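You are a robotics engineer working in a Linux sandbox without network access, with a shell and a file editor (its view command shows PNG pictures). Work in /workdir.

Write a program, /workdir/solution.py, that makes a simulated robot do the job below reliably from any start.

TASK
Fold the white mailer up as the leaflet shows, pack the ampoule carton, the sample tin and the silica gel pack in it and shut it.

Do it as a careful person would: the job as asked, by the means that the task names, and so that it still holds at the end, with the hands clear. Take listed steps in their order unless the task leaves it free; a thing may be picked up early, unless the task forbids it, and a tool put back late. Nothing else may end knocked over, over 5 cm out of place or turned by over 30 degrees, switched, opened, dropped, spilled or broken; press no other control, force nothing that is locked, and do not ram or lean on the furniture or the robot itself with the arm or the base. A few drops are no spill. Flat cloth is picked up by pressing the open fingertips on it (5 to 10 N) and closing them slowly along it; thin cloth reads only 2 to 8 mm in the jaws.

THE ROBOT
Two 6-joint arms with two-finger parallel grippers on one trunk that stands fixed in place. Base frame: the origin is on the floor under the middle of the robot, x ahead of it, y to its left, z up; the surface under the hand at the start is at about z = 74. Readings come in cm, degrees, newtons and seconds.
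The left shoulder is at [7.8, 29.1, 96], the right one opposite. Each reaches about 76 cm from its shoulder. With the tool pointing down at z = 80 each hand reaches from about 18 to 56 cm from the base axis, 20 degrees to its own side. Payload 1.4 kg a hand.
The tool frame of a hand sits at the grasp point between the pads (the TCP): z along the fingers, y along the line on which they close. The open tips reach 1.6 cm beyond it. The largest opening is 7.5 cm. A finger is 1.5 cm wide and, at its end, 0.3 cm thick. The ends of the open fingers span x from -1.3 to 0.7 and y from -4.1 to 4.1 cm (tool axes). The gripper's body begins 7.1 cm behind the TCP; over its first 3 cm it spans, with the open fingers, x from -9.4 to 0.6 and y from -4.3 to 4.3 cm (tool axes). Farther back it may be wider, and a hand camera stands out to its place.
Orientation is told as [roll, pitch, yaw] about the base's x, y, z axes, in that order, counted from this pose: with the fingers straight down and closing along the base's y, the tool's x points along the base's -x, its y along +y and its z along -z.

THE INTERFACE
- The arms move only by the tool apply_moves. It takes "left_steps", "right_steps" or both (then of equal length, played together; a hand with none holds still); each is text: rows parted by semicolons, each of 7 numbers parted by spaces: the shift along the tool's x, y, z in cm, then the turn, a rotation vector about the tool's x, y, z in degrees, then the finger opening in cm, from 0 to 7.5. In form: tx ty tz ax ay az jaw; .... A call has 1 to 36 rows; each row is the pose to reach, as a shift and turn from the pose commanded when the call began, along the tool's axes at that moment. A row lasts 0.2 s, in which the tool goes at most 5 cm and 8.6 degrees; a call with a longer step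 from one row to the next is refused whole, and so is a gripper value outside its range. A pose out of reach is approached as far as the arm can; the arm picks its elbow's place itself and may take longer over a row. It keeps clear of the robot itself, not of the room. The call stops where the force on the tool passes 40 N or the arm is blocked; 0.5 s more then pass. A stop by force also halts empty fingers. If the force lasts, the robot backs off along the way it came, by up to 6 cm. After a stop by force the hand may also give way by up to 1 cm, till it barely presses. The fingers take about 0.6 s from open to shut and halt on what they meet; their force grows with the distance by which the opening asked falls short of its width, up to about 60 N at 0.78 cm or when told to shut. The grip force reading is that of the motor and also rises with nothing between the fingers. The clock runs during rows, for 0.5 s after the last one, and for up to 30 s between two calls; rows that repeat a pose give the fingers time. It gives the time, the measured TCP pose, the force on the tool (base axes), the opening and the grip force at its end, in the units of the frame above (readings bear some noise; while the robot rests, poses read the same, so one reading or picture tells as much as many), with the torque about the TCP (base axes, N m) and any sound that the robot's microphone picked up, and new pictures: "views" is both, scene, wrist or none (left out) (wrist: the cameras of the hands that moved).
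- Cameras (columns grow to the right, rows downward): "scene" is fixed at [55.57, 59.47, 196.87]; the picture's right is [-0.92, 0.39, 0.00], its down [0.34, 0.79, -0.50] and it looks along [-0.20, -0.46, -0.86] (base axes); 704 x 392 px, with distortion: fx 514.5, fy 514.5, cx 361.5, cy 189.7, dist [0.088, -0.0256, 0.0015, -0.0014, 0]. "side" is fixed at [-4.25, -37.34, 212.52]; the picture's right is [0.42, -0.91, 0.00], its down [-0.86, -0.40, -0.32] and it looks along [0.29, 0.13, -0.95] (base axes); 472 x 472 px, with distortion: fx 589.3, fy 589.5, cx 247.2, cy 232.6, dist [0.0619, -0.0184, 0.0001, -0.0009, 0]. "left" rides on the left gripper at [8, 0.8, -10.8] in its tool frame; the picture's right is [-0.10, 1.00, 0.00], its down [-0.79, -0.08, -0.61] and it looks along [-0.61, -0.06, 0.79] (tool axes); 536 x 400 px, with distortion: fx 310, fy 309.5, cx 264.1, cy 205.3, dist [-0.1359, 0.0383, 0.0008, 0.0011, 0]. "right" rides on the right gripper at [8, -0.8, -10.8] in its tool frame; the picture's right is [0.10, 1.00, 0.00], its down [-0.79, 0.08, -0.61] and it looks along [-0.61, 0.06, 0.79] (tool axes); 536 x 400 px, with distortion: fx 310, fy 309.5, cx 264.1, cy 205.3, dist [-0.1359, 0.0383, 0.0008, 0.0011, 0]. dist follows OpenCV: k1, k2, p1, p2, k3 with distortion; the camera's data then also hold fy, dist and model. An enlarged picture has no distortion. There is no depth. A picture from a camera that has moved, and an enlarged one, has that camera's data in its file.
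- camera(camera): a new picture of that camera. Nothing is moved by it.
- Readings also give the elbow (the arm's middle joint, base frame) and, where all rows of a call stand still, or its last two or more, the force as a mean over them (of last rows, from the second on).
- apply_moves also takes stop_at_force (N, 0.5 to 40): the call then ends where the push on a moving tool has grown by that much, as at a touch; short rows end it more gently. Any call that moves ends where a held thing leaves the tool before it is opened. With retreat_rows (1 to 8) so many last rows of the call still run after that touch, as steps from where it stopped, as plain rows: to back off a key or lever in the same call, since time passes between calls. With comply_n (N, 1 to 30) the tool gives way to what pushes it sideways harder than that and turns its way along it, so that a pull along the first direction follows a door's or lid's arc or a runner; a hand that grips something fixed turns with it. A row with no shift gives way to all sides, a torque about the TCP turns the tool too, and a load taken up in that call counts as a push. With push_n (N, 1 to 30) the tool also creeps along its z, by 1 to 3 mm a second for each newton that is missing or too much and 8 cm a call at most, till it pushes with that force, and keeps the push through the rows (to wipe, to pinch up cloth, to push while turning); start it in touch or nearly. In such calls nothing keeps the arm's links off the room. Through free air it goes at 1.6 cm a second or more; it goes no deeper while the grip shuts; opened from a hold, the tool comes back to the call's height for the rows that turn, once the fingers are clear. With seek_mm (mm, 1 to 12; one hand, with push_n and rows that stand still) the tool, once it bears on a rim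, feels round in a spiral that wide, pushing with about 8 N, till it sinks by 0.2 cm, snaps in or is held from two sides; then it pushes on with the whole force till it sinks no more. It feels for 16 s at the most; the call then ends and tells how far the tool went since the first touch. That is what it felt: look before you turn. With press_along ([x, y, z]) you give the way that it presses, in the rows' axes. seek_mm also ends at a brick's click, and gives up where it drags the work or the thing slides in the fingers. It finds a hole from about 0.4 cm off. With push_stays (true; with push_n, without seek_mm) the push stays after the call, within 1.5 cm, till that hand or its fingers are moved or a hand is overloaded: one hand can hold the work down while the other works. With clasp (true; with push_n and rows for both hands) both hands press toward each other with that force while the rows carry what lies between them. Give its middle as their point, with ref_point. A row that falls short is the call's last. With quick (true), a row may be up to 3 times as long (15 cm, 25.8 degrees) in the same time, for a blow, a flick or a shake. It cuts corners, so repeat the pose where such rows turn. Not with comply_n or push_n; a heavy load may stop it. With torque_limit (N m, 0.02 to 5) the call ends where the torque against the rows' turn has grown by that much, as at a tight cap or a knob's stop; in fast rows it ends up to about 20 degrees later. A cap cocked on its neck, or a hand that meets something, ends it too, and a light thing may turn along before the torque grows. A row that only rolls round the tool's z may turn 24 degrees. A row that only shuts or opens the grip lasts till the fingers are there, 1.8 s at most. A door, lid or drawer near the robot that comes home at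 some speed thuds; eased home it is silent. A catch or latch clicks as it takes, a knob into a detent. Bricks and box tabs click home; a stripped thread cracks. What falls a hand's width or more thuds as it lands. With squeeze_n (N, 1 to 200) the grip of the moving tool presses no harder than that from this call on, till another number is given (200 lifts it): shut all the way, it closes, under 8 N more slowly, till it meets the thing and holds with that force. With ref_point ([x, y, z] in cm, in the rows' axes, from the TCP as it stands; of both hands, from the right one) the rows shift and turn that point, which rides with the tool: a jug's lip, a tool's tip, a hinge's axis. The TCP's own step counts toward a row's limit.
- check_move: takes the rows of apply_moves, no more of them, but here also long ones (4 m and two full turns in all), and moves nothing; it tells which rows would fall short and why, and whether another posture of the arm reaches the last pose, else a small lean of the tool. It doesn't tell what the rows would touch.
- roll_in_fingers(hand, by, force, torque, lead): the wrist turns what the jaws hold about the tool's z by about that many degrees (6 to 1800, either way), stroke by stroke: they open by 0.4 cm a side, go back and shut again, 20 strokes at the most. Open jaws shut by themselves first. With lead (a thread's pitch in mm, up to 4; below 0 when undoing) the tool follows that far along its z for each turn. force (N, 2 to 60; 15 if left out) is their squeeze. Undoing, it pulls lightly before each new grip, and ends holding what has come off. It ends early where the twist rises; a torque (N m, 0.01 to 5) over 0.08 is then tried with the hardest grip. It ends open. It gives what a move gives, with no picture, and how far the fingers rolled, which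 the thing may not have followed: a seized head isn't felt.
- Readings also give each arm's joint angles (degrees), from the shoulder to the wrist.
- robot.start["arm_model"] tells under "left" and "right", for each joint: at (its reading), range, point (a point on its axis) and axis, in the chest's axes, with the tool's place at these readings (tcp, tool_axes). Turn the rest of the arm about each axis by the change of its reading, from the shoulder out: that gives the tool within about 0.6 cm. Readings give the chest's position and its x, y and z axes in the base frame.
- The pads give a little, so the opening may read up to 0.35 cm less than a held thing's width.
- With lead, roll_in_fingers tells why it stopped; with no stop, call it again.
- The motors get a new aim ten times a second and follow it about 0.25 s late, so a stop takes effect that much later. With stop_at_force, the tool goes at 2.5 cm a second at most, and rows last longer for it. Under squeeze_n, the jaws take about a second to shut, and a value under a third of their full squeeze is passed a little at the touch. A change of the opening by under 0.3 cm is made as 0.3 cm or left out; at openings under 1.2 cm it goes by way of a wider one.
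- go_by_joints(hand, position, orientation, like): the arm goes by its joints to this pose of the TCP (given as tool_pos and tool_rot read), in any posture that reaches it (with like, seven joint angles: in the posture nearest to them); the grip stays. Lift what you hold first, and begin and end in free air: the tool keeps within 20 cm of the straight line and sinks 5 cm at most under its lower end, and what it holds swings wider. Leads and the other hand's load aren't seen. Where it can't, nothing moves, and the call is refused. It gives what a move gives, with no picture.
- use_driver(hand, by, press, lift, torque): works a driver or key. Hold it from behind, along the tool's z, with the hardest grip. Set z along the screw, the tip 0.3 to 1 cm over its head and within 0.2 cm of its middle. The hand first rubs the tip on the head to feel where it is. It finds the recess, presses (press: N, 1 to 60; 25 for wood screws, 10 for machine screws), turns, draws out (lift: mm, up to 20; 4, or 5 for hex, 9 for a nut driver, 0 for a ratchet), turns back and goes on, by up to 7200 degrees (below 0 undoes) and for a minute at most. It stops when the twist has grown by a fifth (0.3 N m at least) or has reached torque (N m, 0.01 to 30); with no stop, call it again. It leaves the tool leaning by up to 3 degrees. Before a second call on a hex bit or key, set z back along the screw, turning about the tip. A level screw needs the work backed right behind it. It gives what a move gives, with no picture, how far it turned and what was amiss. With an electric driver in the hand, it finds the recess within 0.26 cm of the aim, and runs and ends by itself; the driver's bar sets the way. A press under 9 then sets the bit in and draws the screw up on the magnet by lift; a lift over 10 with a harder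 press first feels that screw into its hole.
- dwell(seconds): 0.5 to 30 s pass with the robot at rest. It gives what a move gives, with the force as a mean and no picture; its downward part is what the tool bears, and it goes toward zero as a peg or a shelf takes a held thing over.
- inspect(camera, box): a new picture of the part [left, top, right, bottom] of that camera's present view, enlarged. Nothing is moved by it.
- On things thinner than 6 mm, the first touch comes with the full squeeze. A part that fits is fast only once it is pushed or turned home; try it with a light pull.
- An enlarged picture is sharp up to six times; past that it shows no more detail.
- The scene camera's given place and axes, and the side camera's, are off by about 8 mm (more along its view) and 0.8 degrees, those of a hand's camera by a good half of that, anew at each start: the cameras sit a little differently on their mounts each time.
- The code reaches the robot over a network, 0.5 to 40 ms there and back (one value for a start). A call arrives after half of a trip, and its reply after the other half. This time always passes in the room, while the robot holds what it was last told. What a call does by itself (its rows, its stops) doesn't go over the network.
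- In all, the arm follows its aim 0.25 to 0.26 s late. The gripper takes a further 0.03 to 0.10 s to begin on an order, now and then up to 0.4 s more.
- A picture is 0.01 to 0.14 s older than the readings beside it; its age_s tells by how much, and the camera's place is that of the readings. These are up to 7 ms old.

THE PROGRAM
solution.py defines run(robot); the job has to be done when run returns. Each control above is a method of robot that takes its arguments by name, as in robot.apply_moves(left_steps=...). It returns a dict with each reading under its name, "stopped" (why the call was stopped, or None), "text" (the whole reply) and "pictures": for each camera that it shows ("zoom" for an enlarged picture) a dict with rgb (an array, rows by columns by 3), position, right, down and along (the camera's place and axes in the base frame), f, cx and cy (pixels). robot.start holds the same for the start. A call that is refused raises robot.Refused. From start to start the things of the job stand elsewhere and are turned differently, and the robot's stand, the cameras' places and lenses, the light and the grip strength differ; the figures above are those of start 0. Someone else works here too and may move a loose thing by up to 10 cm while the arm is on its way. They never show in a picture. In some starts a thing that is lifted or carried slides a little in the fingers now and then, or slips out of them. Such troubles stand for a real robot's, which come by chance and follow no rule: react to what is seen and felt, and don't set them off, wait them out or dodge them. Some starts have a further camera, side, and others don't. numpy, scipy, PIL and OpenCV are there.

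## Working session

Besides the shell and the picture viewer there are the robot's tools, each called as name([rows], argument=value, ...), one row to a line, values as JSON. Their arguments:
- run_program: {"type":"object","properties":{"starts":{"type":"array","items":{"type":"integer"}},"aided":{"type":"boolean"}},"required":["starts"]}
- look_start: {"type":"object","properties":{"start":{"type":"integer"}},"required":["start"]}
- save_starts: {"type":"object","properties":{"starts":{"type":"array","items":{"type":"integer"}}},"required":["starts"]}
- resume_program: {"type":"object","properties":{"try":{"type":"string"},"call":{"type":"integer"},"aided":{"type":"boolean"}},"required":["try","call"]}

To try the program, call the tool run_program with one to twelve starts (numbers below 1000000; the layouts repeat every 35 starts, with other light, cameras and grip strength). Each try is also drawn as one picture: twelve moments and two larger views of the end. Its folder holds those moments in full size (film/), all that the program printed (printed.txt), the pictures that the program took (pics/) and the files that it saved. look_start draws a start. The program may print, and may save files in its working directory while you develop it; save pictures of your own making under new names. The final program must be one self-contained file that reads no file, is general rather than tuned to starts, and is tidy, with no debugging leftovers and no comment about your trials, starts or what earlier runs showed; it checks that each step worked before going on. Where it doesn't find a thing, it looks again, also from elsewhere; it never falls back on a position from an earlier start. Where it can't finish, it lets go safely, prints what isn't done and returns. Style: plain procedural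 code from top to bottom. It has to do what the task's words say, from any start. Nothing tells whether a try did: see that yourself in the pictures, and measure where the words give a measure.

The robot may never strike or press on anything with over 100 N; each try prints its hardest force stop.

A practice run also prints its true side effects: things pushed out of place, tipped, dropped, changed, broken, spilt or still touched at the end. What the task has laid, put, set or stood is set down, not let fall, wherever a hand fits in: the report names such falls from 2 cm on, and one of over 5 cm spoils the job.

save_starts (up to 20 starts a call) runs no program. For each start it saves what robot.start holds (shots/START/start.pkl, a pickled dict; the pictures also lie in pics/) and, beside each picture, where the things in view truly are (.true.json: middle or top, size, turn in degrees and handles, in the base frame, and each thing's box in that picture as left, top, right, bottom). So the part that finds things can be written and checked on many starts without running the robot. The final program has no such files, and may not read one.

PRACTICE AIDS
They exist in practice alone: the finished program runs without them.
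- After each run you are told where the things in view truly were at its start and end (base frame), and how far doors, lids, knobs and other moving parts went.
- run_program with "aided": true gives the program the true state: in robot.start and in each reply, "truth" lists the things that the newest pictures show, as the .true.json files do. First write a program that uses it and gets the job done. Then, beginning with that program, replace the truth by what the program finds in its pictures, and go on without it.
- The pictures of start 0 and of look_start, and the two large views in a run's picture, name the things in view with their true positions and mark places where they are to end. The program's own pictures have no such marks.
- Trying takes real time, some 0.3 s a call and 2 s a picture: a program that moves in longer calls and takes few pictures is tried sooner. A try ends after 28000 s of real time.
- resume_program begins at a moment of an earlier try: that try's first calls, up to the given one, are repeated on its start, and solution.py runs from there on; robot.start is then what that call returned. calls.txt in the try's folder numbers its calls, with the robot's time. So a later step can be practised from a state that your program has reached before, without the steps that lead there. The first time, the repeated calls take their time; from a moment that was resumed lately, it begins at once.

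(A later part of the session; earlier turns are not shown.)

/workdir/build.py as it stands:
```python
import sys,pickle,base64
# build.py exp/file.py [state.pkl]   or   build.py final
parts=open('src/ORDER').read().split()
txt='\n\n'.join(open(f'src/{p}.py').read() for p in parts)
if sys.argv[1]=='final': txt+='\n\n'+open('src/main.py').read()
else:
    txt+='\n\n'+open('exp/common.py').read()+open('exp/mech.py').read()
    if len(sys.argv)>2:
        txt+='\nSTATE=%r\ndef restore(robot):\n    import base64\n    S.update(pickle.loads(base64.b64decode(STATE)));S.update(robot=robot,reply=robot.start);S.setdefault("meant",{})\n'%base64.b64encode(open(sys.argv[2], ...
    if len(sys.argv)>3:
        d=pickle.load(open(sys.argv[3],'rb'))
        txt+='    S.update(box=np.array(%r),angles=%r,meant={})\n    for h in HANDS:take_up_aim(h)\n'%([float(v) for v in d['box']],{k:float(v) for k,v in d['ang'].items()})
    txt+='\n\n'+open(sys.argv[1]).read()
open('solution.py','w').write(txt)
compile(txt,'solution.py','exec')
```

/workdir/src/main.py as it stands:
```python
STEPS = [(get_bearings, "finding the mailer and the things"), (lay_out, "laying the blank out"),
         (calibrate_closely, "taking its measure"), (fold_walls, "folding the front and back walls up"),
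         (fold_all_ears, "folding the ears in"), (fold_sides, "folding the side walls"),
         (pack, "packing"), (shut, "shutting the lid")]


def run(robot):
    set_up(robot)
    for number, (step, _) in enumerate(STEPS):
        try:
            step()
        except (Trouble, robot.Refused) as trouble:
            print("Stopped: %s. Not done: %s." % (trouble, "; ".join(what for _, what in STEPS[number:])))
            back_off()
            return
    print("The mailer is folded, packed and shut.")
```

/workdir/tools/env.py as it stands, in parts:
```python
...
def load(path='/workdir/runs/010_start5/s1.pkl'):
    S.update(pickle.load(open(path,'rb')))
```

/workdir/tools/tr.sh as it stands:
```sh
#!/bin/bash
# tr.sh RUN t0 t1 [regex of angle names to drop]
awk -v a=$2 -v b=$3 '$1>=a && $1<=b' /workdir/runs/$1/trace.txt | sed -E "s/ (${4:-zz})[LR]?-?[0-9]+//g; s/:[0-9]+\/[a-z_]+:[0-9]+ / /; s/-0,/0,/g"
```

```bash
cd /workdir; cat src/lid.py src/steps.py; tools/tr.sh 125_start1019 690 830 'NOMATCH' | cut -c1-210 | sed -e 's/ F[0-9]* / /' | head -70
```

```text
# ---------------------------------------------------------------- shutting the lid
def tray_grip(jaw=0, up=0):
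    return W(4, -5.9, 4.3 + up), att(180, 42), jaw


def hold_tray(goal):
    """Take the tray by its front wall with the right hand, bring it to goal and hold it down there."""
    drag(goal, tray_grip)
    press("right", 10)
    survey()


def stand_lid():
    """Push the lid from behind until it stays nearly upright."""
    rot, first = att(0, -50, 0, -1), S["angles"]["lid"]

    def at(angle):
        return against("lid", {"back": 89, "lid": angle}, -6, 18.5, rot), rot, 0

    swing("left", W(-22, 2, 14), att(40, -10, 10, -1), 0)
    swing("left", at(min(first - 10, -22))[0] + V(-12, 0, 3), rot, 0)
    if first < -17:
        move({"left": [(at(first - 10)[0] + V(-6, 0, 0), rot, 0), at(first - 10)]}, step=1.5)
        move({"left": [at(angle) for angle in np.linspace(first, 22, 6)]}, step=0.8)
        move({"left": [at(0), at(-22)]}, step=1)
        shift("left", V(-10, 0, 0))
        S["angles"]["lid"] = -7
    survey()


def wing_pose(side, angle, lid, gap=0):
    """The hand's pose while it folds a wing: one finger pushes the wing, the other waits behind the lid."""
    name, rot = named("wing", side), att(3, -55, 0, side)
    angles = {"back": 90, "lid": lid, name: angle}
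    radius, y = np.interp(angle, [60, 130], [4.2, 3.5]), 17.2
    jaw = max(0, radius * np.sin(np.radians(angle)) + np.interp(angle, [0, 60, 100, 125], [0, 1.8, 1.8, 0.7]))
    if angle <= 90:
        p = against(name, angles, (8.21 + radius) * side, y, rot) + rot[:, 1] * side * jaw / 2
    else:
        p = contact(name, angles, (8.21 + radius) * side, y, rot, jaw, finger=-side)
    return p + gap * side * rot[:, 1], rot, jaw


def clamp(hand):
    """Shut the jaws hard. On card that yields they may settle for a light grip; they are then told again."""
    for jaw in (0, 0.35, 1.5, 0.35):
        width = set_jaw(hand, jaw)
        if width < 0.45 or S["reply"][hand + "_finger_force"] > 30:
            break
    return width


def fold_wing(side, lid):
    """Fold a wing flat against the lid and squeeze both between the fingers."""
    hand, wing = hand_on(side), named("wing", side)
    for _ in range(3):
        p, rot, _ = wing_pose(side, 0, lid - 6, 1.2)
        swing(hand, p + V(6 * side, 0, 2), rot, 0)
        move({hand: [(p, rot, 0)]}, step=1.5)
        move({hand: [wing_pose(side, angle, lid) for angle in np.linspace(0, 90, 7)]}, step=0.8)
        move({hand: [wing_pose(side, angle, lid) for angle in (105, 120, 135, 150, 162)]}, step=0.6)
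        if clamp(hand) > 0.45:
            S["angles"].update({wing: 172, "lid": lid})
            return
        set_jaw(hand, 3)
        shift(hand, V(10 * side, 0, 3))
        survey({wing: (0, S["angles"][wing], 120)})
    raise Trouble("the %s wing did not fold" % hand)


def leave_wing(side):
    hand = hand_on(side)
    set_jaw(hand, 2)
    move({hand: [wing_pose(side, angle, -1) for angle in (135, 115, 95, 85)]}, step=1)
    shift(hand, V(7 * side, 0, 3))
    S["angles"][named("wing", side)] = 97


def astride(lid, tuck, radius, wider=0, newtons=0, lean=25):
    """The right hand's pose with one finger on the tuck flap, radius from its crease, and the other behind the lid."""
    angles, tilt = {"back": 90, "lid": lid, "tuck": tuck}, np.interp(lid, [12, 55], [0, 38])
    across, face = turn(X, tilt) @ Y, panel_frames(angles)["lid"][0][:, 2]
    rot = turn(V(1, 0, 0), tilt) @ att(180, lean)
    finger = B(contact("tuck", angles, 1, 23.84 + radius, rot, 1, finger=1)) - across / 2
    to_crease = on_panel("lid", angles, 0, 23.84, -CARD / 2) - finger
    jaw = max(0, max(to_crease @ across, to_crease @ face / (across @ face)) + wider)
    return W(*(finger + across * jaw / 2)), rot, jaw, newtons * normal("tuck", angles)


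def crease_tuck():
    """Take the tuck flap between the right hand's fingers and bend it forward, so that it can be pushed from above."""
    def at(angle, jaw=0, up=0, newtons=0):
        rot = turn(V(1, 0, 0), angle) @ att(180, 40)
        return W(*on_panel("tuck", {"back": 90, "tuck": angle}, 1, 25.5)) - up * rot[:, 2], rot, jaw, V(0, newtons, 0)

    first = S["angles"]["tuck"]
    move({"right": [at(first, 5, 7), at(first, 5)]}, step=1.5)
    move({"right": [at(first)] * 3})
    if not 0.1 < S["reply"]["right_width"] < 0.7:
        raise Trouble("the right hand did not get hold of the tuck flap")
    move({"right": [at(angle, 0, 0, 5) for angle in np.linspace(first, 78, 7)[1:]] + [at(78, 0, 0, 5)]}, step=0.6)
    move({"right": [at(55), at(35), at(35, 3.5), at(35, 3.5, 7)]}, step=1.2)


def fold_tuck():
    """Fold the tuck flap well past square and keep it so between the right hand's fingers."""
    def at(tuck, newtons, wider=0):
        return astride(0.9 * newtons * np.cos(np.radians(tuck)), tuck, 4.4, wider, newtons, np.interp(tuck, [30, 110], [45, 25]))

    p, rot = at(20, 0)[:2]
    move({"right": [(p + V(4, 0, 4), rot, 0), (p, rot, 0)]}, step=1.5)
    knots = ((33, 0), (48, 6), (60, 7), (75, 7, 1), (90, 7, 1.5), (102, 7, 1.5), (112, 6, 1.2))
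    move({"right": [at(*knot) for knot in knots]}, step=0.6)
    move({"right": [astride(0, tuck, 4.2) for tuck in (118, 126, 126)]}, step=0.6)


def brace_pose(x, gap, up=0):
    rot = att(95, -7, 50, -1)
    return contact("back", {"back": 90}, -x, 9.3, rot) + V(0, gap, up), rot, 0


def shut_lid():
    """Fold both wings and the tuck flap, lead them into the tray and press the lid down."""
    hold_tray(np.array([max(35, S["edges"][0, 0] + 7), np.clip(S["box"][1], -1, 3), -92]))
    stand_lid()
    fold_wing(-1, np.clip(S["angles"]["lid"] + 3, -12, 6))
    move({"left": [(*wing_pose(-1, 162, -1)[:2], S["jaw"]["left"])] * 2}, step=0.5)
    unpinch("right")
    move({"right": [(W(20, -4, 13), *meant_pose("right")[1:3])]})
    S["angles"]["lid"] = -2
    survey()
    fold_wing(1, -2)
    leave_wing(1)
    survey({"wing R": (40, 91, 115)})
    swing("right", W(13, 6, 22.5), att(180, 40), 5)
    if S["angles"]["tuck"] < 28:
        crease_tuck()
    fold_tuck()
    survey({"tuck": (20, 121, 135)})
    if S["angles"]["tuck"] < 100:
        raise Trouble("the tuck flap did not fold")
    leave_wing(-1)
    swing("left", W(-20, 6, 12), att(50, -20, 25, -1), 0)
    swing("left", *brace_pose(13, 2, 2))
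    S["angles"]["wing L"] = 135
    survey()
    move({"left": [brace_pose(8, 1.5), brace_pose(3, 1.2)]}, step=1.5)
    move({"left": [brace_pose(3, -0.2)]}, step=0.4)
    knots = ((10, 126, 4.2), (22, 126, 4), (35, 126, 3.8), (48, 126, 3.6), (55, 126, 3.5), (62, 126, 3.4),
             (69, 126, 3.2), (71, 110, 2.8), (71, 100, 2.6))
    move({"right": [astride(*knot) for knot in knots]}, step=0.6)
    rot = turn(V(1, 0, 0), 25) @ att(180, 25)

    def on_lid(angle, newtons=0):
        return contact("lid", {"back": 90, "lid": angle}, 0, 21.6, rot, 6, finger=-1), rot, 6, -newtons * Z

    move({"right": [on_lid(71)]}, step=0.5)
    move({"right": [on_lid(78, 2), on_lid(86, 4), on_lid(91, 6), on_lid(92, 10), on_lid(92, 10)]}, step=0.4)
    move({"right": [on_lid(85), on_lid(70)]}, step=1)
    shift("right", 7 * Z)
    shift("left", V(0, 1.5, 0), V(-10, 2, 3))
    swing("left", W(-22, 2, 13), att(90, 10, 25, -1), 0)
    S["angles"].update({"back": 91, "lid": 91, "tuck": 88, "wing L": 100, "wing R": 91})


def card_outside(shots, name, **angles):
    """How strongly the shots speak for a panel at these angles where a shut mailer would leave the table bare."""
    number, flat = NAMES.index(name), 0.5 * np.dstack(np.mgrid[-16:17, 25:60])
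    rots, shifts = placed_panels(S["box"], {"back": 90, **angles})
    points = flat @ rots[number, :, :2].T + shifts[number]
    corners = np.array([W(x, y, z) for x in (-9.8, 9.8) for y in (-6.5, 6.5) for z in (0, 7.1)])
    score = 0
    for shot in shots:
        eye, white = shot["pose"][0], shot["white"].copy()
        cv2.fillConvexPoly(white, cv2.convexHull(project(shot, corners)[0].round().astype(np.int32)), np.nan)
        ground = eye[:2] + (points - eye)[..., :2] * (TABLE - eye[2]) / np.minimum(points[..., 2:] - eye[2], -1e-3)
        white = from_above(shot, white, points)[(panel_at(flat) == number) & on_table(ground, 1) & (value_at(S["room"], ground) > 1)]
        score += (white > 0.5).sum() - (white < 0.5).sum()
    return score


def is_shut():
    """Whether neither the lid nor the tuck flap shows outside the tray. If the lid does, its angle is noted."""
    shots = [look(hand) for hand in HANDS] + [zoom_on(W(0, 0, 8)[None], 22)]
    score, lid = max((card_outside(shots, "lid", lid=lid), lid) for lid in range(-40, 86, 3))
    if score > 8:
        S["angles"]["lid"] = lid
    return score <= 8 and all(card_outside(shots, "tuck", lid=88, tuck=tuck) <= 15 for tuck in (45, 60, 75))
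# ---------------------------------------------------------------- the job
def until(done, step, ranges, what, tries=4):
    """Do a step, again if need be, until the pictures show it done.

    ranges holds (least, meant, most) for the angle of each crease that the step may bend."""
    for _ in range(tries):
        if done(S["angles"]):
            return
        before = dict(S["angles"])
        try:
            step()
            take_stock(ranges)
        except Trouble as trouble:
            print("%s: %s" % (what, trouble))
            back_off()
            take_stock({name: (low, before[name], high) for name, (low, _, high) in ranges.items()})
    if not done(S["angles"]):
        raise Trouble(what + " did not succeed")


def fold_walls():
    until(lambda a: a["wing L"] > 18, lift_wing, {"wing L": (0, 28, 60)}, "lifting the lid wing")
    until(lambda a: a["front"] > 11, crease_front, {"front": (0, 16, 40)}, "creasing the front wall")
    until(lambda a: a["back"] > 76, fold_back,
          {"back": (0, 87, 100), "lid": (-50, -33, 10), "back ear L": (-60, -33, 0), "back ear R": (-60, -42, 0)},
          "folding the back wall")
    until(lambda a: a["front"] > 84, fold_front,
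          {"front": (0, 86, 100), "front ear L": (-60, -33, 0), "front ear R": (-60, -33, 0)}, "folding the front wall")


def fold_all_ears():
    for side in (-1, 1):
        ears = [named("front ear", side), named("back ear", side)]
        until(lambda a: min(a[ear] for ear in ears) > 62, lambda: fold_ears(side),
              {"front": (62, 79, 92), "back": (62, 77, 92), **dict.fromkeys(ears, (-60, 79, 100))},
              "folding the %s ears in" % hand_on(side))
    until(lambda a: min(a["front"], a["back"]) > 77, straighten_walls, {"front": (62, 85, 92), "back": (62, 83, 92)},
          "standing the walls upright")


def fold_sides():
    for side in (1, -1):
        wall, top, inner = (named(panel, side) for panel in ("wall", "top", "inner"))
        until(lambda a: wall in S["locked"] or (a[wall] > 80 and a[top] + a[inner] > 150), lambda: fold_side(side),
              {wall: (0, 90, 92), inner: (0, 98, 100)}, "folding the %s side" % hand_on(side))
    for side in (1, -1):
        until(lambda a: named("wall", side) in S["locked"], lambda: seat_again(side), {},
              "seating the %s side in its slots" % hand_on(side), tries=2)


def shut():
    for _ in range(3):
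        try:
            if S["angles"]["lid"] < 25:
                shut_lid()
            take_stock({"lid": (-40, S["angles"]["lid"], 95)})
            if is_shut():
                return
        except Trouble as trouble:
            print("shutting the lid: %s" % trouble)
            back_off()
        take_stock({"lid": (-40, S["angles"]["lid"], 95),
                    **{name: (0, min(S["angles"][name], 100), 140) for name in ("tuck", "wing L", "wing R")}})
    raise Trouble("the lid does not stay shut")
690 let_go L(-21.1,-12.3,25.7|0,0,0|7.5,0) R(4.7,0.4,0.7|1,-1,-0|5.8,0) d 0.2,0.2,0.2  B89 beL90 IL99 l-35 beR90 feR90 IR99 OR90 TR80 
692 shift L(-21.1,-12.3,25.8|1,0,-1|7.5,0) R(6.7,0.2,8.1|0,0,-1|5.8,0) d 0.2,0.2,0.2  B89 IL99 TL81 l-35 beR90 feR90 IR99 OR90 TR80 
694 swing L(-21.1,-12.3,25.8|0,1,0|7.5,0) R(18.0,-3.9,15.8|0,1,-0|7.5,0) d 0.2,0.2,0.2  B89 TL81 l-35 beR90 feR90 IR99 OR90 TR80 
697 swing L(-18.0,-4.1,16.0|0,0,1|7.5,0) R(18.0,-3.9,15.8|0,1,1|7.5,0) d 0.2,0.2,0.2  feL90 IL99 WL25 OL90 TL81 beR90 feR90 IR99 OR90 TR80 
699 swing L(-17.9,-4.2,16.0|0,-1,0|7.5,0) R(4.1,-6.0,11.7|-1,1,-0|3.5,0) d 0.3,0.2,0.6  B89 feL90 WL25 TL81 l-35 beR90 feR90 IR99 OR90 TR80 
701 pinch L(-17.9,-4.2,16.0|0,0,0|7.5,0) R(4.0,-5.9,4.4|-1,0,1|3.5,0) d 0.3,0.2,0.5  B89 feL90 IL99 OL90 TL81 beR90 feR90 IR99 OR90 TR80 
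703 pinch L(-17.9,-4.2,16.0|0,0,0|7.5,0) R(4.0,-5.9,4.4|0,0,2|0.2,53) d 0.3,0.2,-0.1  B89 feL90 IL99 OL90 TL81 beR90 feR90 IR99 OR90 TR80 
705 drag L(-21.4,-0.6,16.0|1,-1,1|7.5,0) R(3.9,-5.8,4.4|-1,1,3|0.2,53) d 0.2,0.3,-0.3  B89 feL90 IL99 OL90 TL81 beR90 feR90 IR99 OR90 TR80 
705 press L(-21.4,-0.6,16.0|0,0,0|7.5,0) R(3.9,-5.8,4.4|1,-1,4|0.2,53) d 0.1,0.3,-0.3  B89 feL90 IL99 OL90 TL81 beR90 feR90 IR99 OR90 TR80 
706 press L(-21.4,-0.6,16.0|0,0,1|7.5,0) R(4.0,-5.8,4.2|1,0,12|0.2,53) d 0.1,0.3,-0.3  B89 feL90 IL98 OL90 TL81 beR90 feR90 IR99 OR90 TR80 
711 swing L(-22.0,2.1,14.0|0,-2,1|0.0,39) R(4.1,-5.9,4.2|1,0,10|0.2,53) d 0.2,0.2,0.3  B89 feL90 IL98 WL25 TL81 beR90 feR90 IR99 OR90 TR80 
714 swing L(-18.0,12.3,11.6|1,-1,1|0.0,40) R(4.1,-5.9,4.2|0,1,10|0.2,53) d 0.2,0.2,0.3  B89 feL90 IL98 WL25 TL81 beR90 feR90 IR99 OR90 TR80 
716 stand_lid L(-6.1,12.3,8.5|-2,3,-2|0.0,40) R(4.1,-5.9,4.2|-2,1,10|0.2,53) d 0.3,0.2,0.1  B89 beL90 WL35 l-40 beR90 feR90 IR99 OR90 TR80 
720 stand_lid L(-6.1,5.0,12.4|-1,3,-1|0.0,39) R(4.1,-5.9,4.2|2,0,11|0.2,53) d 0.3,0.2,0.1 tilt2 beL90 WL29 TL81 l11 beR90 feR90 IR99 OR90 TR80 
722 stand_lid L(-6.0,10.4,11.4|0,-2,1|0.0,39) R(4.1,-5.9,4.2|0,0,9|0.2,53) d 0.3,0.2,0.1  beL90 WL28 TL81 l-4 beR90 feR90 IR99 OR90 TR80 
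723 shift L(-16.0,10.5,11.4|1,-3,1|0.0,39) R(4.1,-5.9,4.2|1,0,10|0.2,53) d 0.3,0.2,0.1  B91 beL90 feL90 WL28 TL81 beR90 feR90 IR99 OR90 TR80 
725 swing L(-18.3,8.6,13.2|1,-2,0|0.0,39) R(3.9,-5.9,4.2|0,1,8|0.2,52) d 0.2,0.2,-0.0  B91 feL90 IL98 WL28 l-4 beR90 feR90 IR99 OR90 TR80 
726 fold_wing L(-12.4,8.5,11.1|-1,2,-1|0.0,39) R(3.9,-5.9,4.2|0,0,10|0.2,53) d 0.2,0.2,0.0  B91 beL90 IL98 WL28 OL90 TL81 beR90 feR90 IR99 OR90 TR80 
729 fold_wing L(-8.8,4.9,11.1|-3,1,-1|5.7,0) R(3.9,-6.0,4.2|1,-1,10|0.2,53) d 0.2,0.2,0.0  beL90 IL98 WL88 OL90 TL81 beR90 feR90 IR99 OR90 TR80 
732 fold_wing L(-5.1,5.6,11.2|-1,-1,-1|1.8,0) R(3.9,-5.9,4.2|0,0,10|0.2,53) d 0.3,0.3,-0.8  beL90 IL98 WL156 OL90 TL81 beR90 feR90 IR99 OR90 TR81 
733 set_jaw L(-5.1,5.8,11.2|-3,2,0|0.6,49) R(3.9,-6.0,4.2|1,-1,10|0.2,53) d 0.3,0.2,-0.8  beL90 IL98 WL172 OL90 TL81 beR90 feR90 IR98 OR90 TR81 
734 shut_lid L(-5.1,5.8,11.2|-3,-1,-0|0.6,49) R(3.9,-6.0,4.2|2,-1,10|0.2,53) d 0.3,0.2,-0.8  beL90 IL98 WL172 OL90 TL81 beR90 feR90 IR98 OR90 TR81 
735 shift L(-5.1,5.8,11.2|-1,0,1|0.6,49) R(3.8,-6.0,4.4|1,2,4|0.2,53) d 0.3,0.2,-0.5  beL90 IL98 WL172 OL90 TL81 beR90 feR90 IR98 OR90 TR81 
736 set_jaw L(-5.1,5.8,11.2|-1,0,-1|0.6,49) R(3.8,-6.0,4.4|-1,0,0|3.0,0) d 0.3,0.2,-0.3  beL90 IL98 WL172 OL90 TL81 beR90 feR90 IR98 OR90 TR81 
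738 shift L(-5.0,5.7,11.2|-1,0,-1|0.6,49) R(9.3,-5.9,10.1|0,-1,-1|3.0,0) d 0.4,0.1,-0.3  B91 beL90 IL98 WL172 OL90 TL81 feR90 IR98 OR90 TR81 
739 shut_lid L(-5.0,5.7,11.2|0,0,0|0.6,49) R(20.0,-4.0,13.0|0,-1,-0|3.0,0) d 0.4,0.1,-0.0  B91 beL90 feL90 IL98 WL172 OL90 TL81 TR81 
745 swing L(-5.2,5.8,11.2|-1,-1,-0|0.6,49) R(18.3,8.7,13.1|0,-2,1|0.0,40) d 0.1,0.1,-0.1  B91 beL90 feL90 IL98 WL172 OL90 TL81 TR81 
747 fold_wing L(-5.2,5.8,11.2|-1,0,-0|0.6,50) R(12.2,8.8,11.4|1,0,0|0.0,41) d 0.1,0.1,-0.1  B91 beL90 IL98 WL172 OL90 TL81 beR90 TR81 
750 fold_wing L(-5.3,5.3,11.2|-3,-2,0|0.6,49) R(8.8,5.0,11.3|3,2,-0|5.7,0) d -0.1,-0.6,-2.0  B91 beL90 IL98 WL172 OL90 TL81 beR90 WR83 TR81 
752 fold_wing L(-5.3,5.8,11.2|-1,0,0|0.6,49) R(5.0,5.4,11.4|2,-3,1|1.8,0) d 0.0,0.1,0.4  beL90 IL98 WL172 OL90 TL81 beR90 IR98 WR162 TR81 
753 set_jaw L(-5.3,5.7,11.2|-2,-1,0|0.6,49) R(5.0,5.5,11.4|2,-2,0|0.6,53) d 0.1,0.1,0.4  beL90 IL98 WL172 OL90 TL81 beR90 IR98 WR172 TR81 
754 set_jaw L(-5.3,5.8,11.2|-2,-1,0|0.6,49) R(5.0,5.5,11.4|2,-3,1|2.0,1) d 0.1,0.1,0.4  beL90 IL98 WL172 OL90 TL81 beR90 IR98 WR162 TR81 
756 leave_wing L(-5.3,5.7,11.2|0,0,-0|0.6,49) R(8.9,4.9,11.2|0,0,-2|5.7,0) d 0.1,0.1,0.2  beL90 IL98 WL172 OL90 TL81 beR90 IR98 WR92 OR90 TR81 
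758 shift L(-5.3,5.7,11.2|-1,-1,0|0.6,49) R(15.9,4.9,14.2|-1,0,-1|5.7,0) d 0.1,0.1,0.4  B91 beL90 feL90 IL98 WL172 OL90 TL81 WR91 TR81 
764 swing L(-5.3,5.8,11.2|0,0,0|0.6,49) R(12.9,6.0,22.4|0,0,-0|5.0,0) d 0.1,0.0,-0.5  B91 beL90 feL90 IL98 WL172 OL90 TL81 WR91 
767 crease_tuck L(-5.3,5.8,11.2|1,-1,-1|0.6,49) R(1.1,5.9,19.9|0,1,1|5.0,0) d 0.1,0.0,-0.5  B91 beL90 feL90 IL98 WL172 OL90 TL81 WR91 
768 crease_tuck L(-5.3,5.8,11.2|0,0,1|0.6,49) R(1.0,5.9,19.7|1,2,3|0.2,53) d 0.1,0.0,-0.0  B91 beL90 feL90 IL98 WL172 OL90 TL81 WR91 
773 crease_tuck L(-5.3,6.1,11.2|1,1,0|0.6,49) R(1.2,4.4,18.3|-2,1,-1|0.2,54) d 0.0,0.4,-0.1  B91 beL90 feL90 IL98 WL172 OL90 TL81 WR91 TR81 t76 
776 crease_tuck L(-5.3,6.0,11.2|-1,0,-0|0.6,49) R(5.4,2.0,23.9|-2,1,1|3.5,0) d 0.0,0.3,-0.1  B91 beL90 feL90 IL98 WL172 OL90 TL81 WR91 t37 
779 fold_tuck L(-5.3,6.0,11.2|0,0,1|0.6,49) R(1.1,5.4,22.5|1,0,1|0.0,39) d 0.1,0.2,-0.0  B91 beL90 feL90 IL98 WL172 OL90 TL81 WR91 t37 
782 fold_tuck L(-5.3,6.0,11.2|0,0,-1|0.6,49) R(1.3,4.1,16.6|0,-3,1|5.7,1) d 0.2,0.1,-0.1  B90 beL90 feL90 IL98 WL172 OL90 TL81 WR91 TR81 t110 
784 fold_tuck L(-5.3,6.0,11.2|0,-1,-0|0.6,49) R(1.0,4.1,16.1|2,-2,3|3.7,0) d 0.2,0.2,-0.0  B90 beL90 feL90 IL98 WL172 OL90 TL81 WR91 TR81 t122 
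786 set_jaw L(-5.3,5.8,11.2|-1,0,1|2.0,0) R(0.9,4.0,16.1|2,-2,3|3.7,0) d 0.2,0.2,-0.5  B90 beL90 feL90 IL98 WL160 OL90 TL81 WR91 TR81 t122 
788 leave_wing L(-8.9,5.0,11.4|1,-3,0|5.6,0) R(0.9,4.0,16.1|1,-2,4|3.7,1) d 0.2,0.3,-0.1  B90 beL90 feL90 IL98 WL137 OL90 TL81 IR98 WR91 TR81 t122 
789 shift L(-15.8,5.1,14.5|2,-1,0|5.6,0) R(1.0,4.0,16.1|1,-1,4|3.7,1) d 0.2,0.3,-0.3  B90 beL90 IL98 WL137 OL90 TL81 IR98 WR91 OR90 TR81 t122 
791 swing L(-19.9,5.9,11.9|0,0,-1|0.0,29) R(1.0,4.0,16.1|1,-1,4|3.7,1) d 0.2,0.3,-0.3  B90 beL90 IL98 WL137 OL90 TL81 IR98 WR91 OR90 TR81 t122 
794 swing L(-13.0,8.6,5.6|0,-2,1|0.0,29) R(1.0,3.9,16.1|1,0,4|3.7,1) d 0.2,0.3,-0.1  B90 beL90 feL90 IL98 WL137 OL90 TL81 IR98 WR91 TR81 t122 
796 shut_lid L(-3.1,7.8,3.3|-1,1,-0|0.0,29) R(0.9,3.8,16.1|1,-1,3|3.7,1) d 0.1,0.2,0.7  B90 beL90 feL90 IL98 WL137 OL90 TL81 beR90 WR91 TR81 t122 
797 shut_lid L(-2.9,6.8,3.3|-1,5,-2|0.0,29) R(0.9,3.8,16.0|2,-2,4|3.7,1) d 0.1,0.2,0.7  B90 beL90 feL90 IL98 WL137 OL90 TL81 WR91 TR81 t122 
803 shut_lid L(-3.0,6.6,3.4|0,3,-0|0.0,29) R(0.8,-4.1,9.1|0,2,0|3.3,3) d -0.0,-0.0,3.3  B91 beL90 IL98 WL103 OL90 TL81 l68 feR90 WR91 TR81 t112 
804 shut_lid L(-3.0,6.6,3.4|0,2,-1|0.0,29) R(0.0,-4.8,9.0|0,0,3|6.0,1) d -0.1,0.1,3.8  B91 beL90 IL98 WL103 OL90 TL81 l65 feR90 WR91 TR81 t105 
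807 shut_lid L(-3.0,6.6,3.4|0,2,-0|0.0,29) R(0.2,-6.1,5.2|1,0,10|6.0,1) d -0.1,-0.1,3.8  B91 beL90 IL98 WL103 OL90 TL81 l91 feR90 WR91 TR81 t88 
808 shut_lid L(-3.0,6.6,3.4|0,1,-1|0.0,29) R(-0.0,-5.3,8.7|0,0,-1|6.0,0) d -0.1,-0.1,3.8  B91 beL90 IL98 WL103 OL90 TL81 l91 feR90 WR91 TR81 t88 
810 shift L(-3.0,6.6,3.4|0,0,-1|0.0,29) R(0.1,-5.3,15.7|1,0,-1|6.0,0) d -0.1,-0.1,3.8  B91 beL90 feL90 IL98 WL103 OL90 TL81 l91 beR90 WR91 t88 
812 shift L(-12.7,8.6,6.6|0,-1,1|0.0,29) R(0.0,-5.3,15.7|0,-1,-2|6.0,0) d -0.1,-0.1,3.8  B91 beL90 feL90 IL98 WL103 OL90 TL81 l91 WR91 TR81 t88 
813 swing L(-21.9,2.0,12.9|0,2,-0|0.0,29) R(0.0,-5.3,15.7|0,-1,-0|6.0,0) d -0.1,-0.1,3.8  beL90 feL90 WL103 OL90 TL81 l91 feR90 IR98 WR91 TR81 t88 
815 swing L(-21.9,2.0,12.9|0,2,-0|0.0,29) R(18.0,-3.9,16.0|-1,1,0|7.5,0) d -0.1,-0.1,3.5  beL90 feL90 IL98 WL103 OL90 TL81 beR90 feR90 IR98 WR91 OR90 TR81 
818 swing L(-17.9,-3.8,16.0|-1,1,1|7.5,0) R(18.0,-3.9,16.0|0,2,-0|7.5,0) d -0.1,-0.1,3.5  beL90 feL90 IL98 WL103 OL90 TL81 beR90 feR90 IR98 WR91 OR90 TR81 
```

```bash
cd /workdir && python3 - <<'EOF'
import json,glob
f=sorted(glob.glob('shots/5/pics/*scene*.true.json'))[0]
d=json.load(open(f))
d=d if isinstance(d,list) else d.get('things',d)
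for t in d:
    if 'wing' in t['name'] or t['name'] in('white mailer','white mailer inside top') or 'tuck' in t['name']: print(t)
EOF
sed -n 1,175p src/touch.py | grep -n "^def \|\"\"\"" | head -70; ls tmp/*leaf* pics 2>/dev/null | head
```

```text
{'name': 'white mailer', 'centre': [35.9, -1.4, 74.1], 'size': [18.6, 11.8, 0.3], 'yaw': -77.0, 'tilt': 0, 'foot_top_z': [74.0, 74.3], 'box': [304, 150, 363, 207]}
{'name': 'white mailer left lid wing', 'centre': [51.3, 13.0, 74.1], 'handles': [[51.9, 15.6, 74.1]], 'moves': 'turns', 'axis': [0.97, 0.22, 0.0], 'pivot': [51.6, 10.6, 74.1], 'now': 0.0, 'shut_open': [90.0, 0.0], 'box': [228, 199, 275, 219]}
2:def W(x, y, z):
3:    """A point of the mailer's frame in the base frame."""
8:def V(x, y, z):
9:    """A direction of the mailer's frame in the base frame."""
13:def B(p):
14:    """A point of the base frame in the mailer's frame."""
19:def att(heading, lean=0, bank=0, side=1):
20:    """Tool axes relative to the mailer; side = -1 gives the mirror image.
22:    The hand's broad side points along heading, it leans away from that side and banks to the right of it."""
28:def keyed(knots, attitudes, side=1):
29:    """An attitude that changes smoothly with an angle."""
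33:def normal(name, angles):
37:def tip_corners(rot, jaw):
41:def contact(name, angles, x, y, rot, jaw=0, face=-1, finger=0):
42:    """Where the hand must be for a fingertip to touch this point of a panel's outer (-1) or inner (1) face."""
51:def against(name, angles, x, y, rot, jaw=0, face=-1):
52:    """Like contact, but the panel's edge may also rest on the side of a finger."""
64:def force(hand):
68:def hand_on(side):
72:def named(panel, side):
76:def shift(hand, *ways, step=2.5):
77:    """Move a hand by these offsets from its last pose, keeping its attitude."""
82:def set_jaw(hand, jaw):
88:def press(hand, newtons):
89:    """Press down where the hand is, without pushing sideways."""
96:def confirm_place():
103:def hold(hand, x, y, rot, newtons=20, jaw=0, above=5):
104:    """Come down on the card and pin it to the table."""
116:def let_up(hand, height):
121:def unpinch(hand):
122:    """Open the jaws and draw the hand back along its fingers."""
128:def park(side):
129:    """Take a hand to its place beside and above the mailer, from where its camera sees it."""
133:def take_stock(ranges=None):
134:    """Park both hands, the one nearer to the middle first, and survey the mailer from there."""
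144:def attempt(action):
145:    """Whether an action went through without trouble."""
154:def put_down(hand):
155:    """If the hand holds a thing, lower it until it rests."""
161:def back_off():
162:    """Let go of whatever the hands touch and draw them clear, by any way that is free."""
pics:
```

```bash
cd /workdir
cat tools/dry.py; sed -n 19,62p src/touch.py; cat tools/rp.sh; grep -n "shut_lid" runs/125_start1019/detail.txt | cut -c1-120; cat exp/r2.py
```

```text
exec(open('/workdir/tools/plan.py').read())
D={'ang':{},'skip':(),'pose':{},'n':0}
def state(ang,skip=()): D['ang']=dict(ang);D['skip']=skip;D['cl']=cloud(ang,skip=('base',)+tuple(skip));D['all']=cloud(ang)
def put(hand,p,R,j=0): D['pose'][hand]=(p,R,j,np.zeros(3))
def meant_pose(hand): return D['pose'][hand]
def tip_pose(hand): return D['pose'][hand][:2]
def force(hand): return np.array([0,0,18.])
def move(paths,step=2.5,**k):
    import inspect
    for hand,path in paths.items():
        worst=[];other=D['pose'].get(HANDS[hand=='left'])
        for pose in path:
            pose=(np.asarray(pose[0],float),*pose[1:],np.zeros(3))[:4];last=D['pose'].get(hand,pose)
            v=to_vector(pose[1]@last[1].T);n=int(max(np.linalg.norm(pose[0]-last[0])/1.2,np.linalg.norm(v)/8,0))+1;w=[]
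            for t in np.arange(1,n+1)/n:
                w.append(score(hand,last[0]+t*(pose[0]-last[0]),from_vector(t*v)@last[1],last[2]+t*(pose[2]-last[2]),D['cl'],other and other[:3]))
            worst.append(min(w));D['pose'][hand]=pose
        f=inspect.stack()[1]
        bad=[(i,w) for i,w in enumerate(worst) if w[0]<D.get('thr',.3)]
        if bad:print(f.function,f.lineno,hand[0],'/%d'%len(worst),' '.join('%d:%.1f(%s)'%(i,*w) for i,w in bad))
def swing(hand,p,R,jaw=None,**k):
    import inspect
    last=D['pose'].get(hand);jaw=(last[2] if last else 0) if jaw is None else jaw
    if last is not None:
        q0=ik(hand,last[0],last[1])[0];q1,m,_=ik(hand,np.asarray(p,float),R);w=[];other=D['pose'].get(HANDS[hand=='left']);n=int(np.abs(q1-q0).max()/6)+2
        for t in np.arange(1,n+1)/n:
            q=q0+t*(q1-q0);Q[hand]=q;tp,tr=true_chain(hand,q)[:2]
            w.append((*score(hand,tp+tr@TIP,tr,jaw,D['all'],other and other[:3],slope=9,cap=2),round(t,2)))
            c=D['all'];d=np.linalg.norm(c[0]-tp-tr@TIP,axis=1);w.append((d.min()-2.5,'tip:'+c[1][d.argmin()],round(t,2)))
        f=inspect.stack()[1];b=min(w)
        if b[0]<D.get('thr',.3) or m>.1:print(f.function,f.lineno,hand[0],'SWING %.1f(%s)@%s miss %.1f'%(*b,m))
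    put(hand,p,R,jaw)
def show(*a,**k):pass
report=zoom=rebox=extra=mark=show
S['reply']={'left_width':0,'right_width':0}
def att(heading, lean=0, bank=0, side=1):
    """Tool axes relative to the mailer; side = -1 gives the mirror image.

    The hand's broad side points along heading, it leans away from that side and banks to the right of it."""
    if side < 0:
        heading, bank = 180 - heading, -bank
    return turn(Z, S["box"][2] + heading) @ turn(X, bank) @ turn(Y, -lean) @ DOWN


def keyed(knots, attitudes, side=1):
    """An attitude that changes smoothly with an angle."""
    return lambda t: att(*[np.interp(t, knots, column) for column in zip(*attitudes)], side)


def normal(name, angles):
    return box_frame()[1] @ panel_frames(angles)[name][0][:, 2]


def tip_corners(rot, jaw):
    return np.array([[x, s * (jaw / 2 + y), 0] for x in (-0.67, 0.67) for s in (1, -1) for y in (0, 0.3)]) @ rot.T


def contact(name, angles, x, y, rot, jaw=0, face=-1, finger=0):
    """Where the hand must be for a fingertip to touch this point of a panel's outer (-1) or inner (1) face."""
    n = normal(name, angles) * face
    corners, off = tip_corners(rot, jaw), 0
    if finger:
        off = -rot[:, 1] * finger * jaw / 2
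        corners = corners[(corners @ rot[:, 1]) * finger > 0] + off
    return W(*on_panel(name, angles, x, y, face * CARD / 2)) + off - n * (corners @ n).min()


def against(name, angles, x, y, rot, jaw=0, face=-1):
    """Like contact, but the panel's edge may also rest on the side of a finger."""
    back = np.arange(0, 6.8, 0.15)[:, None]
    wide = 0.67 - np.linspace(0, 1, 6) * (1.35 + 0.9 * back)
    thick = jaw / 2 + np.interp(back, [0, 2.5, 6.7], [0.3, 0.8, 2.7]) + 0 * wide
    skin = np.vstack([np.c_[wide.ravel(), s * thick.ravel(), -(back + 0 * wide).ravel()] for s in (1, -1)])
    axes = box_frame()[1] @ panel_frames(angles)[name][0]
    local = skin @ rot.T @ axes + [x, y, 0]
    outline = np.array(PANELS[name][3], np.float32)
    over = np.array([cv2.pointPolygonTest(outline, (float(a), float(b)), False) >= 0 for a, b in local[:, :2]])
    return W(*on_panel(name, angles, x, y, face * CARD / 2)) - face * axes[:, 2] * (face * local[over, 2]).min()

#!/bin/bash
# rp.sh RUN SNAP : the call number at which a survey ended
t=$(grep "^$2 " /workdir/runs/$1/detail.txt | grep -o " t[0-9]*" | head -1 | tr -d ' t'); grep "^$2 " /workdir/runs/$1/detail.txt | cut -c1-110
awk -v t=$t '{for(i=2;i<=NF;i++) if($i ~ /^[0-9]+\.[0-9]+$/){ if($i>t-1.6 && $i<t+2.5) print substr($0,1,70); break}}' /workdir/runs/$1/calls.txt
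77:49 hold_tray/shut_lid t706 [ 35.1   3.  -92.5] 238/292   [0.07 0.08 0.29] {'feR': 90, 'F': 90, 'IR': 99, 'TR': 80, 'O
78:50 stand_lid/shut_lid t723 [ 35.1   2.9 -92.4] 248/292   [0.1  0.09 0.31] {'feR': 90, 'F': 90, 'IR': 99, 'TR': 80, 'O
79:51 shut_lid/shut t739 [ 35.    2.7 -92.2] 300/364   [0.09 0.07 0.29] {'WL': 172, 'TL': 81, 'beL': 90, 'IL': 98, 'OL':
80:52 shut_lid/shut t758 [ 34.9   2.6 -91.7] 291/349 WR89  [0.1  0.07 0.34] {'WL': 172, 'TL': 81, 'WR': 91, 'beL': 90, '
81:53 shut_lid/shut t784 [ 35.    2.5 -91.7] 218/248 t121  [0.12 0.07 0.36] {'WL': 172, 't': 122, 'WR': 91, 'TL': 81, 'b
82:54 shut_lid/shut t794 [ 35.1   2.5 -92.5] 226/296   [0.07 0.08 0.36] {'t': 122, 'beL': 90, 'WR': 91, 'WL': 137, 'TL':
def run(robot):
    restore(robot);S['jaw']={h:7.5 for h in HANDS}
    staged([fold_walls])
```

```bash
cd /workdir && cat tools/plan.py; tools/rp.sh 125_start1019 52;  tools/rp.sh 125_start1019 53; grep -n "def restore" -A14 build.py exp/*.py | head -40; grep -n "def swing" -A36 src/arm.py
```

```text
exec(open('/workdir/tools/env.py').read());exec(open('/workdir/tools/shape.py').read())
from scipy.optimize import minimize
load('/workdir/runs/024_start5/s1.pkl');S['error']={h:ERROR_MEAN.copy() for h in HANDS};S['box']=np.array([38.5,0,-90.])
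def _pts(poly,g=.8):
    P=np.array(poly,float);o=[]
    for a,b in zip(P,np.roll(P,-1,0)):
        n=max(1,int(np.linalg.norm(b-a)/.5));o+=list(a+np.outer(np.arange(n)/n,b-a))
    for x in np.arange(P[:,0].min()+.4,P[:,0].max(),g):
        for y in np.arange(P[:,1].min()+.4,P[:,1].max(),g):
            if cv2.pointPolygonTest(P.astype('f4'),(x,y),False)>0:o.append([x,y])
    return np.c_[np.array(o),np.full(len(o),CARD/2)]
PP={n:_pts(p[3]) for n,p in PANELS.items()}
def cloud(angles,skip=()):
    o,a=box_frame();F=panel_frames(angles);ns=[n for n in PP if n not in skip]
    return np.vstack([(PP[n]@F[n][0].T+F[n][1])@a.T+o for n in ns]),np.concatenate([[n]*len(PP[n]) for n in ns])
_H={}
def hulls(jaw):
    jaw=round(jaw,1)
    if jaw not in _H:
        P=hand_pieces(jaw);P['wrist']=boxpts((-8.4,-.4),(-4,4),(-15,-27))
        _H[jaw]={n:(v-TIP,np.unique(ConvexHull(v-TIP).equations.round(4),axis=0)) for n,v in P.items()}
    return _H[jaw]
def verts(tip,R,jaw): return np.vstack([v for v,_ in hulls(jaw).values()])@R.T+tip
def handcloud(tip,R,jaw):
    o=[]
    for v,_ in hulls(jaw).values():
        i,j=np.triu_indices(len(v),1);k=slice(None,None,1+len(i)//60);o+=[v,(v[i[k]]+v[j[k]])/2]
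    return np.vstack(o)@R.T+tip
Q={};STAND=52
def ik(hand,tip,R):
    q,m=solve(hand,tip,R,Q.get(hand,S['arm'][hand]['at']).copy(),25)
    for r in (90,-90):
        if m>1:
            q2,m2=solve(hand,tip,R,np.r_[S['arm'][hand]['at'][:5],r],25)
            if m2<m:q,m=q2,m2
    if m<.05:Q[hand]=q
    L=S['arm'][hand]['limits'];return q,m,np.minimum(q-L[:,0],L[:,1]-q).min()
def score(hand,tip,R,jaw,cl,other=None,slope=.22,cap=1.5,doik=True):
    """worst slack in cm and what causes it"""
    pts,names=cl;loc=(pts-tip)@R;near=np.abs(loc+[0,0,12]).max(1)<17;loc=loc[near];nm=names[near];out=[(3,'free')]
    d=np.minimum(np.linalg.norm(loc-[0,jaw/2,0],axis=1),np.linalg.norm(loc+[0,jaw/2,0],axis=1))
    keep=d>2;loc,nm,d=loc[keep],nm[keep],d[keep];need=np.minimum(slope*(d-1.5),cap)
    if len(loc):
        for n,(v,E) in hulls(jaw).items():
            s=((loc@E[:,:3].T+E[:,3]).max(1)-.12-need)*cap/np.maximum(need,.5);i=s.argmin();out.append((s[i],n+':'+nm[i]))
    Vv=verts(tip,R,jaw);far=np.linalg.norm(Vv-tip,axis=1)>7
    out.append(((Vv[far,2]-TABLE-1.5).min(),'table'));low=Vv[:,2]<93
    if low.any():out.append((Vv[low,0].min()-17,'shelf'))
    Hc=handcloud(tip,R,jaw);Hc=Hc[(Hc[:,2]<104)];out.append((np.maximum(Hc[:,1]+7,STAND+.25*(Hc[:,2]-74)-Hc[:,0]).min(),'stand'))
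    if other is not None:
        lo=(handcloud(*other)-tip)@R
        out.append((min((lo@E[:,:3].T+E[:,3]).max(1).min() for v,E in hulls(jaw).values())-2,'other'))
        out.append((np.linalg.norm(tip+R@[-4.8,0,-17]-other[0]-other[1]@[-4.8,0,-17])-17.5,'wrists'))
    if doik:
        q,m,mg=ik(hand,tip,R);out.append(((mg-10)/6-3*m,'ik'))
    return min(out)
def search(hand,frames,starts,n=1,show=2,**k):
    """frames: (tip or f(R)->tip, jaw, cloud, other); attitudes: n keyframes, linear between"""
    T=np.linspace(0,n-1,len(frames));res=[]
    def atts(v):
        v=v.reshape(n,3);return [[np.interp(t,range(n),v[:,i]) for i in range(3)] for t in T]
    def ev(v):
        return [score(hand,f[0](att(*a)) if callable(f[0]) else f[0],att(*a),*f[1:],**k) for f,a in zip(frames,atts(v))]
    def cost(v):
        s=np.array([e[0] for e in ev(v)]);return np.log(np.exp(-3*np.minimum(s,1.5)).sum())/3+.002*np.abs(np.diff(v.reshape(n,3),axis=0)).sum()
    for s in starts:
        v=np.array(s,float).ravel();v=np.tile(v,n) if len(v)==3 else v
        r=minimize(cost,v,method='Nelder-Mead',options=dict(initial_simplex=np.vstack([v,v+14*np.eye(len(v))]),maxfev=90*n,xatol=1,fatol=.02));res.append((r.fun,r.x))
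    for f,v in sorted(res,key=lambda r:r[0])[:show]:print('%.2f'%f,v.reshape(n,3).round().tolist(),' '.join('%.1f(%s)'%e for e in ev(v)))
def check(hand,frames,A,**k):
    print(' '.join('%.1f(%s)'%score(hand,f[0],att(*a),*f[1:],**k) for f,a in zip(frames,A)))
def jam(hand,p,R,n):
    q,m,mg=ik(hand,p,R);pts,ax=chain(hand,q)[2:];J=cross(ax,(p-pts)/100).T;C=J@np.diag(1/STIFFNESS)@J.T*100;K=np.linalg.inv(C)
    return 'Kzx/Kxx %.2f  Kxx %.1f  Czx/Cxx %.2f Cxx %.2f ik %.1f %.0f'%(-Z@K@n/(n@K@n),n@K@n,Z@C@n/(n@C@n),n@C@n,m,mg)
def wrist(p,R): return p+R@[-4.8,0,-17]
def wrist_caps(hand,q):
    """capsules (a,b,r) of the wrist motor, wrist link and forearm"""
    tp,tr,pts,ax=true_chain(hand,q);c=tp+tr@[-4.4,0,-16.63];o=unit(pts[4]-c)
    return {'j5':(c+2*o,c+7.3*o,3.3),'j4':(c+5*o,pts[3],3.6),'fore':(pts[3],pts[2],4.2)}
def capdist(P,a,b,r):
    t=np.clip((P-a)@(b-a)/((b-a)@(b-a)),0,1);return np.linalg.norm(P-a-t[:,None]*(b-a),axis=1)-r
_score=score
def score(hand,tip,R,jaw,cl,other=None,**k):
    out=[_score(hand,tip,R,jaw,cl,other,**k)];q=ik(hand,tip,R)[0]
    for n,c in wrist_caps(hand,q).items():
        d=capdist(cl[0],*c);out.append((d.min()-1.5,n+':'+cl[1][d.argmin()]))
    return min(out)
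def dists(hand,tip,R,jaw,cl):
    loc=(cl[0]-tip)@R;o={}
    for n,(v,E) in hulls(jaw).items():
        if n!='wrist':o[n]=(loc@E[:,:3].T+E[:,3]).max(1)
    for n,c in wrist_caps(hand,ik(hand,tip,R)[0]).items():o[n]=capdist(cl[0],*c)
    return o
def cma(cost,x0,sig,n=600,lam=16,seed=0):
    rng=np.random.default_rng(seed);m=np.array(x0,float);d=len(m);C=np.diag(np.array(sig,float)**2);mu=lam//3
    w=np.log(mu+.5)-np.log(np.arange(1,mu+1));w/=w.sum();best=(cost(m),m.copy())
    for g in range(n//lam):
        Xs=rng.multivariate_normal(m,C,lam);f=np.array([cost(x) for x in Xs]);o=f.argsort()
        if f[o[0]]<best[0]:best=(f[o[0]],Xs[o[0]].copy())
        Dv=Xs[o[:mu]]-m;m=m+w@Dv;C=.85*C+.15*(Dv.T*w)@Dv
    f=cost(m);return min(best,(f,m),key=lambda b:b[0])
def softmin(s): return np.log(np.exp(-3*np.minimum(s,1.5)).sum())/3
52 shut_lid/shut t758 [ 34.9   2.6 -91.7] 291/349 WR89  [0.1  0.07 0.34] {'WL': 172, 'TL': 81, 'WR': 91, 'beL'
516 756.5 s apply_moves
517 757.9 s apply_moves
518 757.9 s camera
519 757.9 s camera
520 758.0 s inspect
53 shut_lid/shut t784 [ 35.    2.5 -91.7] 218/248 t121  [0.12 0.07 0.36] {'WL': 172, 't': 122, 'WR': 91, 'TL':
528 783.8 s apply_moves
529 783.8 s camera
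530 783.9 s camera
531 783.9 s inspect
532 785.5 s apply_moves
build.py:9:        txt+='\nSTATE=%r\ndef restore(robot):\n    import base64\n    S.update(pickle.loads(base64.b64decode(STATE)));S.update(robot=robot,reply=robot.start);S.setdefault("meant",{})\n'%base64.b64encode(open(sys.argv[2],'rb').read())
build.py-10-    if len(sys.argv)>3:
build.py-11-        d=pickle.load(open(sys.argv[3],'rb'))
build.py-12-        txt+='    S.update(box=np.array(%r),angles=%r,meant={})\n    for h in HANDS:take_up_aim(h)\n'%([float(v) for v in d['box']],{k:float(v) for k,v in d['ang'].items()})
build.py-13-    txt+='\n\n'+open(sys.argv[1]).read()
build.py-14-open('solution.py','w').write(txt)
build.py-15-compile(txt,'solution.py','exec')
224:def swing(hand, tip, rot, jaw=None, **options):
225-    """Go through free air by turning all joints evenly, and let the arm settle."""
226-    q0 = aimed_pose(hand)[2]
227-    for roll in (q0[5], 90, -90):
228-        q1, miss = solve(hand, np.asarray(tip, float), rot, np.r_[q0[:5], roll])
229-        if miss < 0.05:
230-            break
231-    if miss > 1.5:
232-        raise Trouble("the %s hand cannot reach %s" % (hand, np.round(tip, 1)))
233-    jaw = S["jaw"][hand] if jaw is None else jaw
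234-    for count in range(2, 200):
235-        poses = [S["aim"][hand]] + [chain(hand, q0 + t * (q1 - q0))[:2] for t in np.arange(1, count + 1) / count]
236-        if all(np.linalg.norm(b[0] - a[0]) < 4.5 and np.linalg.norm(to_vector(b[1] @ a[1].T)) < 8
237-               for a, b in zip(poses, poses[1:])):
238-            break
239-    return send({hand: [(p, r, jaw) for p, r in poses[1:] + poses[-1:] * 2]}, **options)
```

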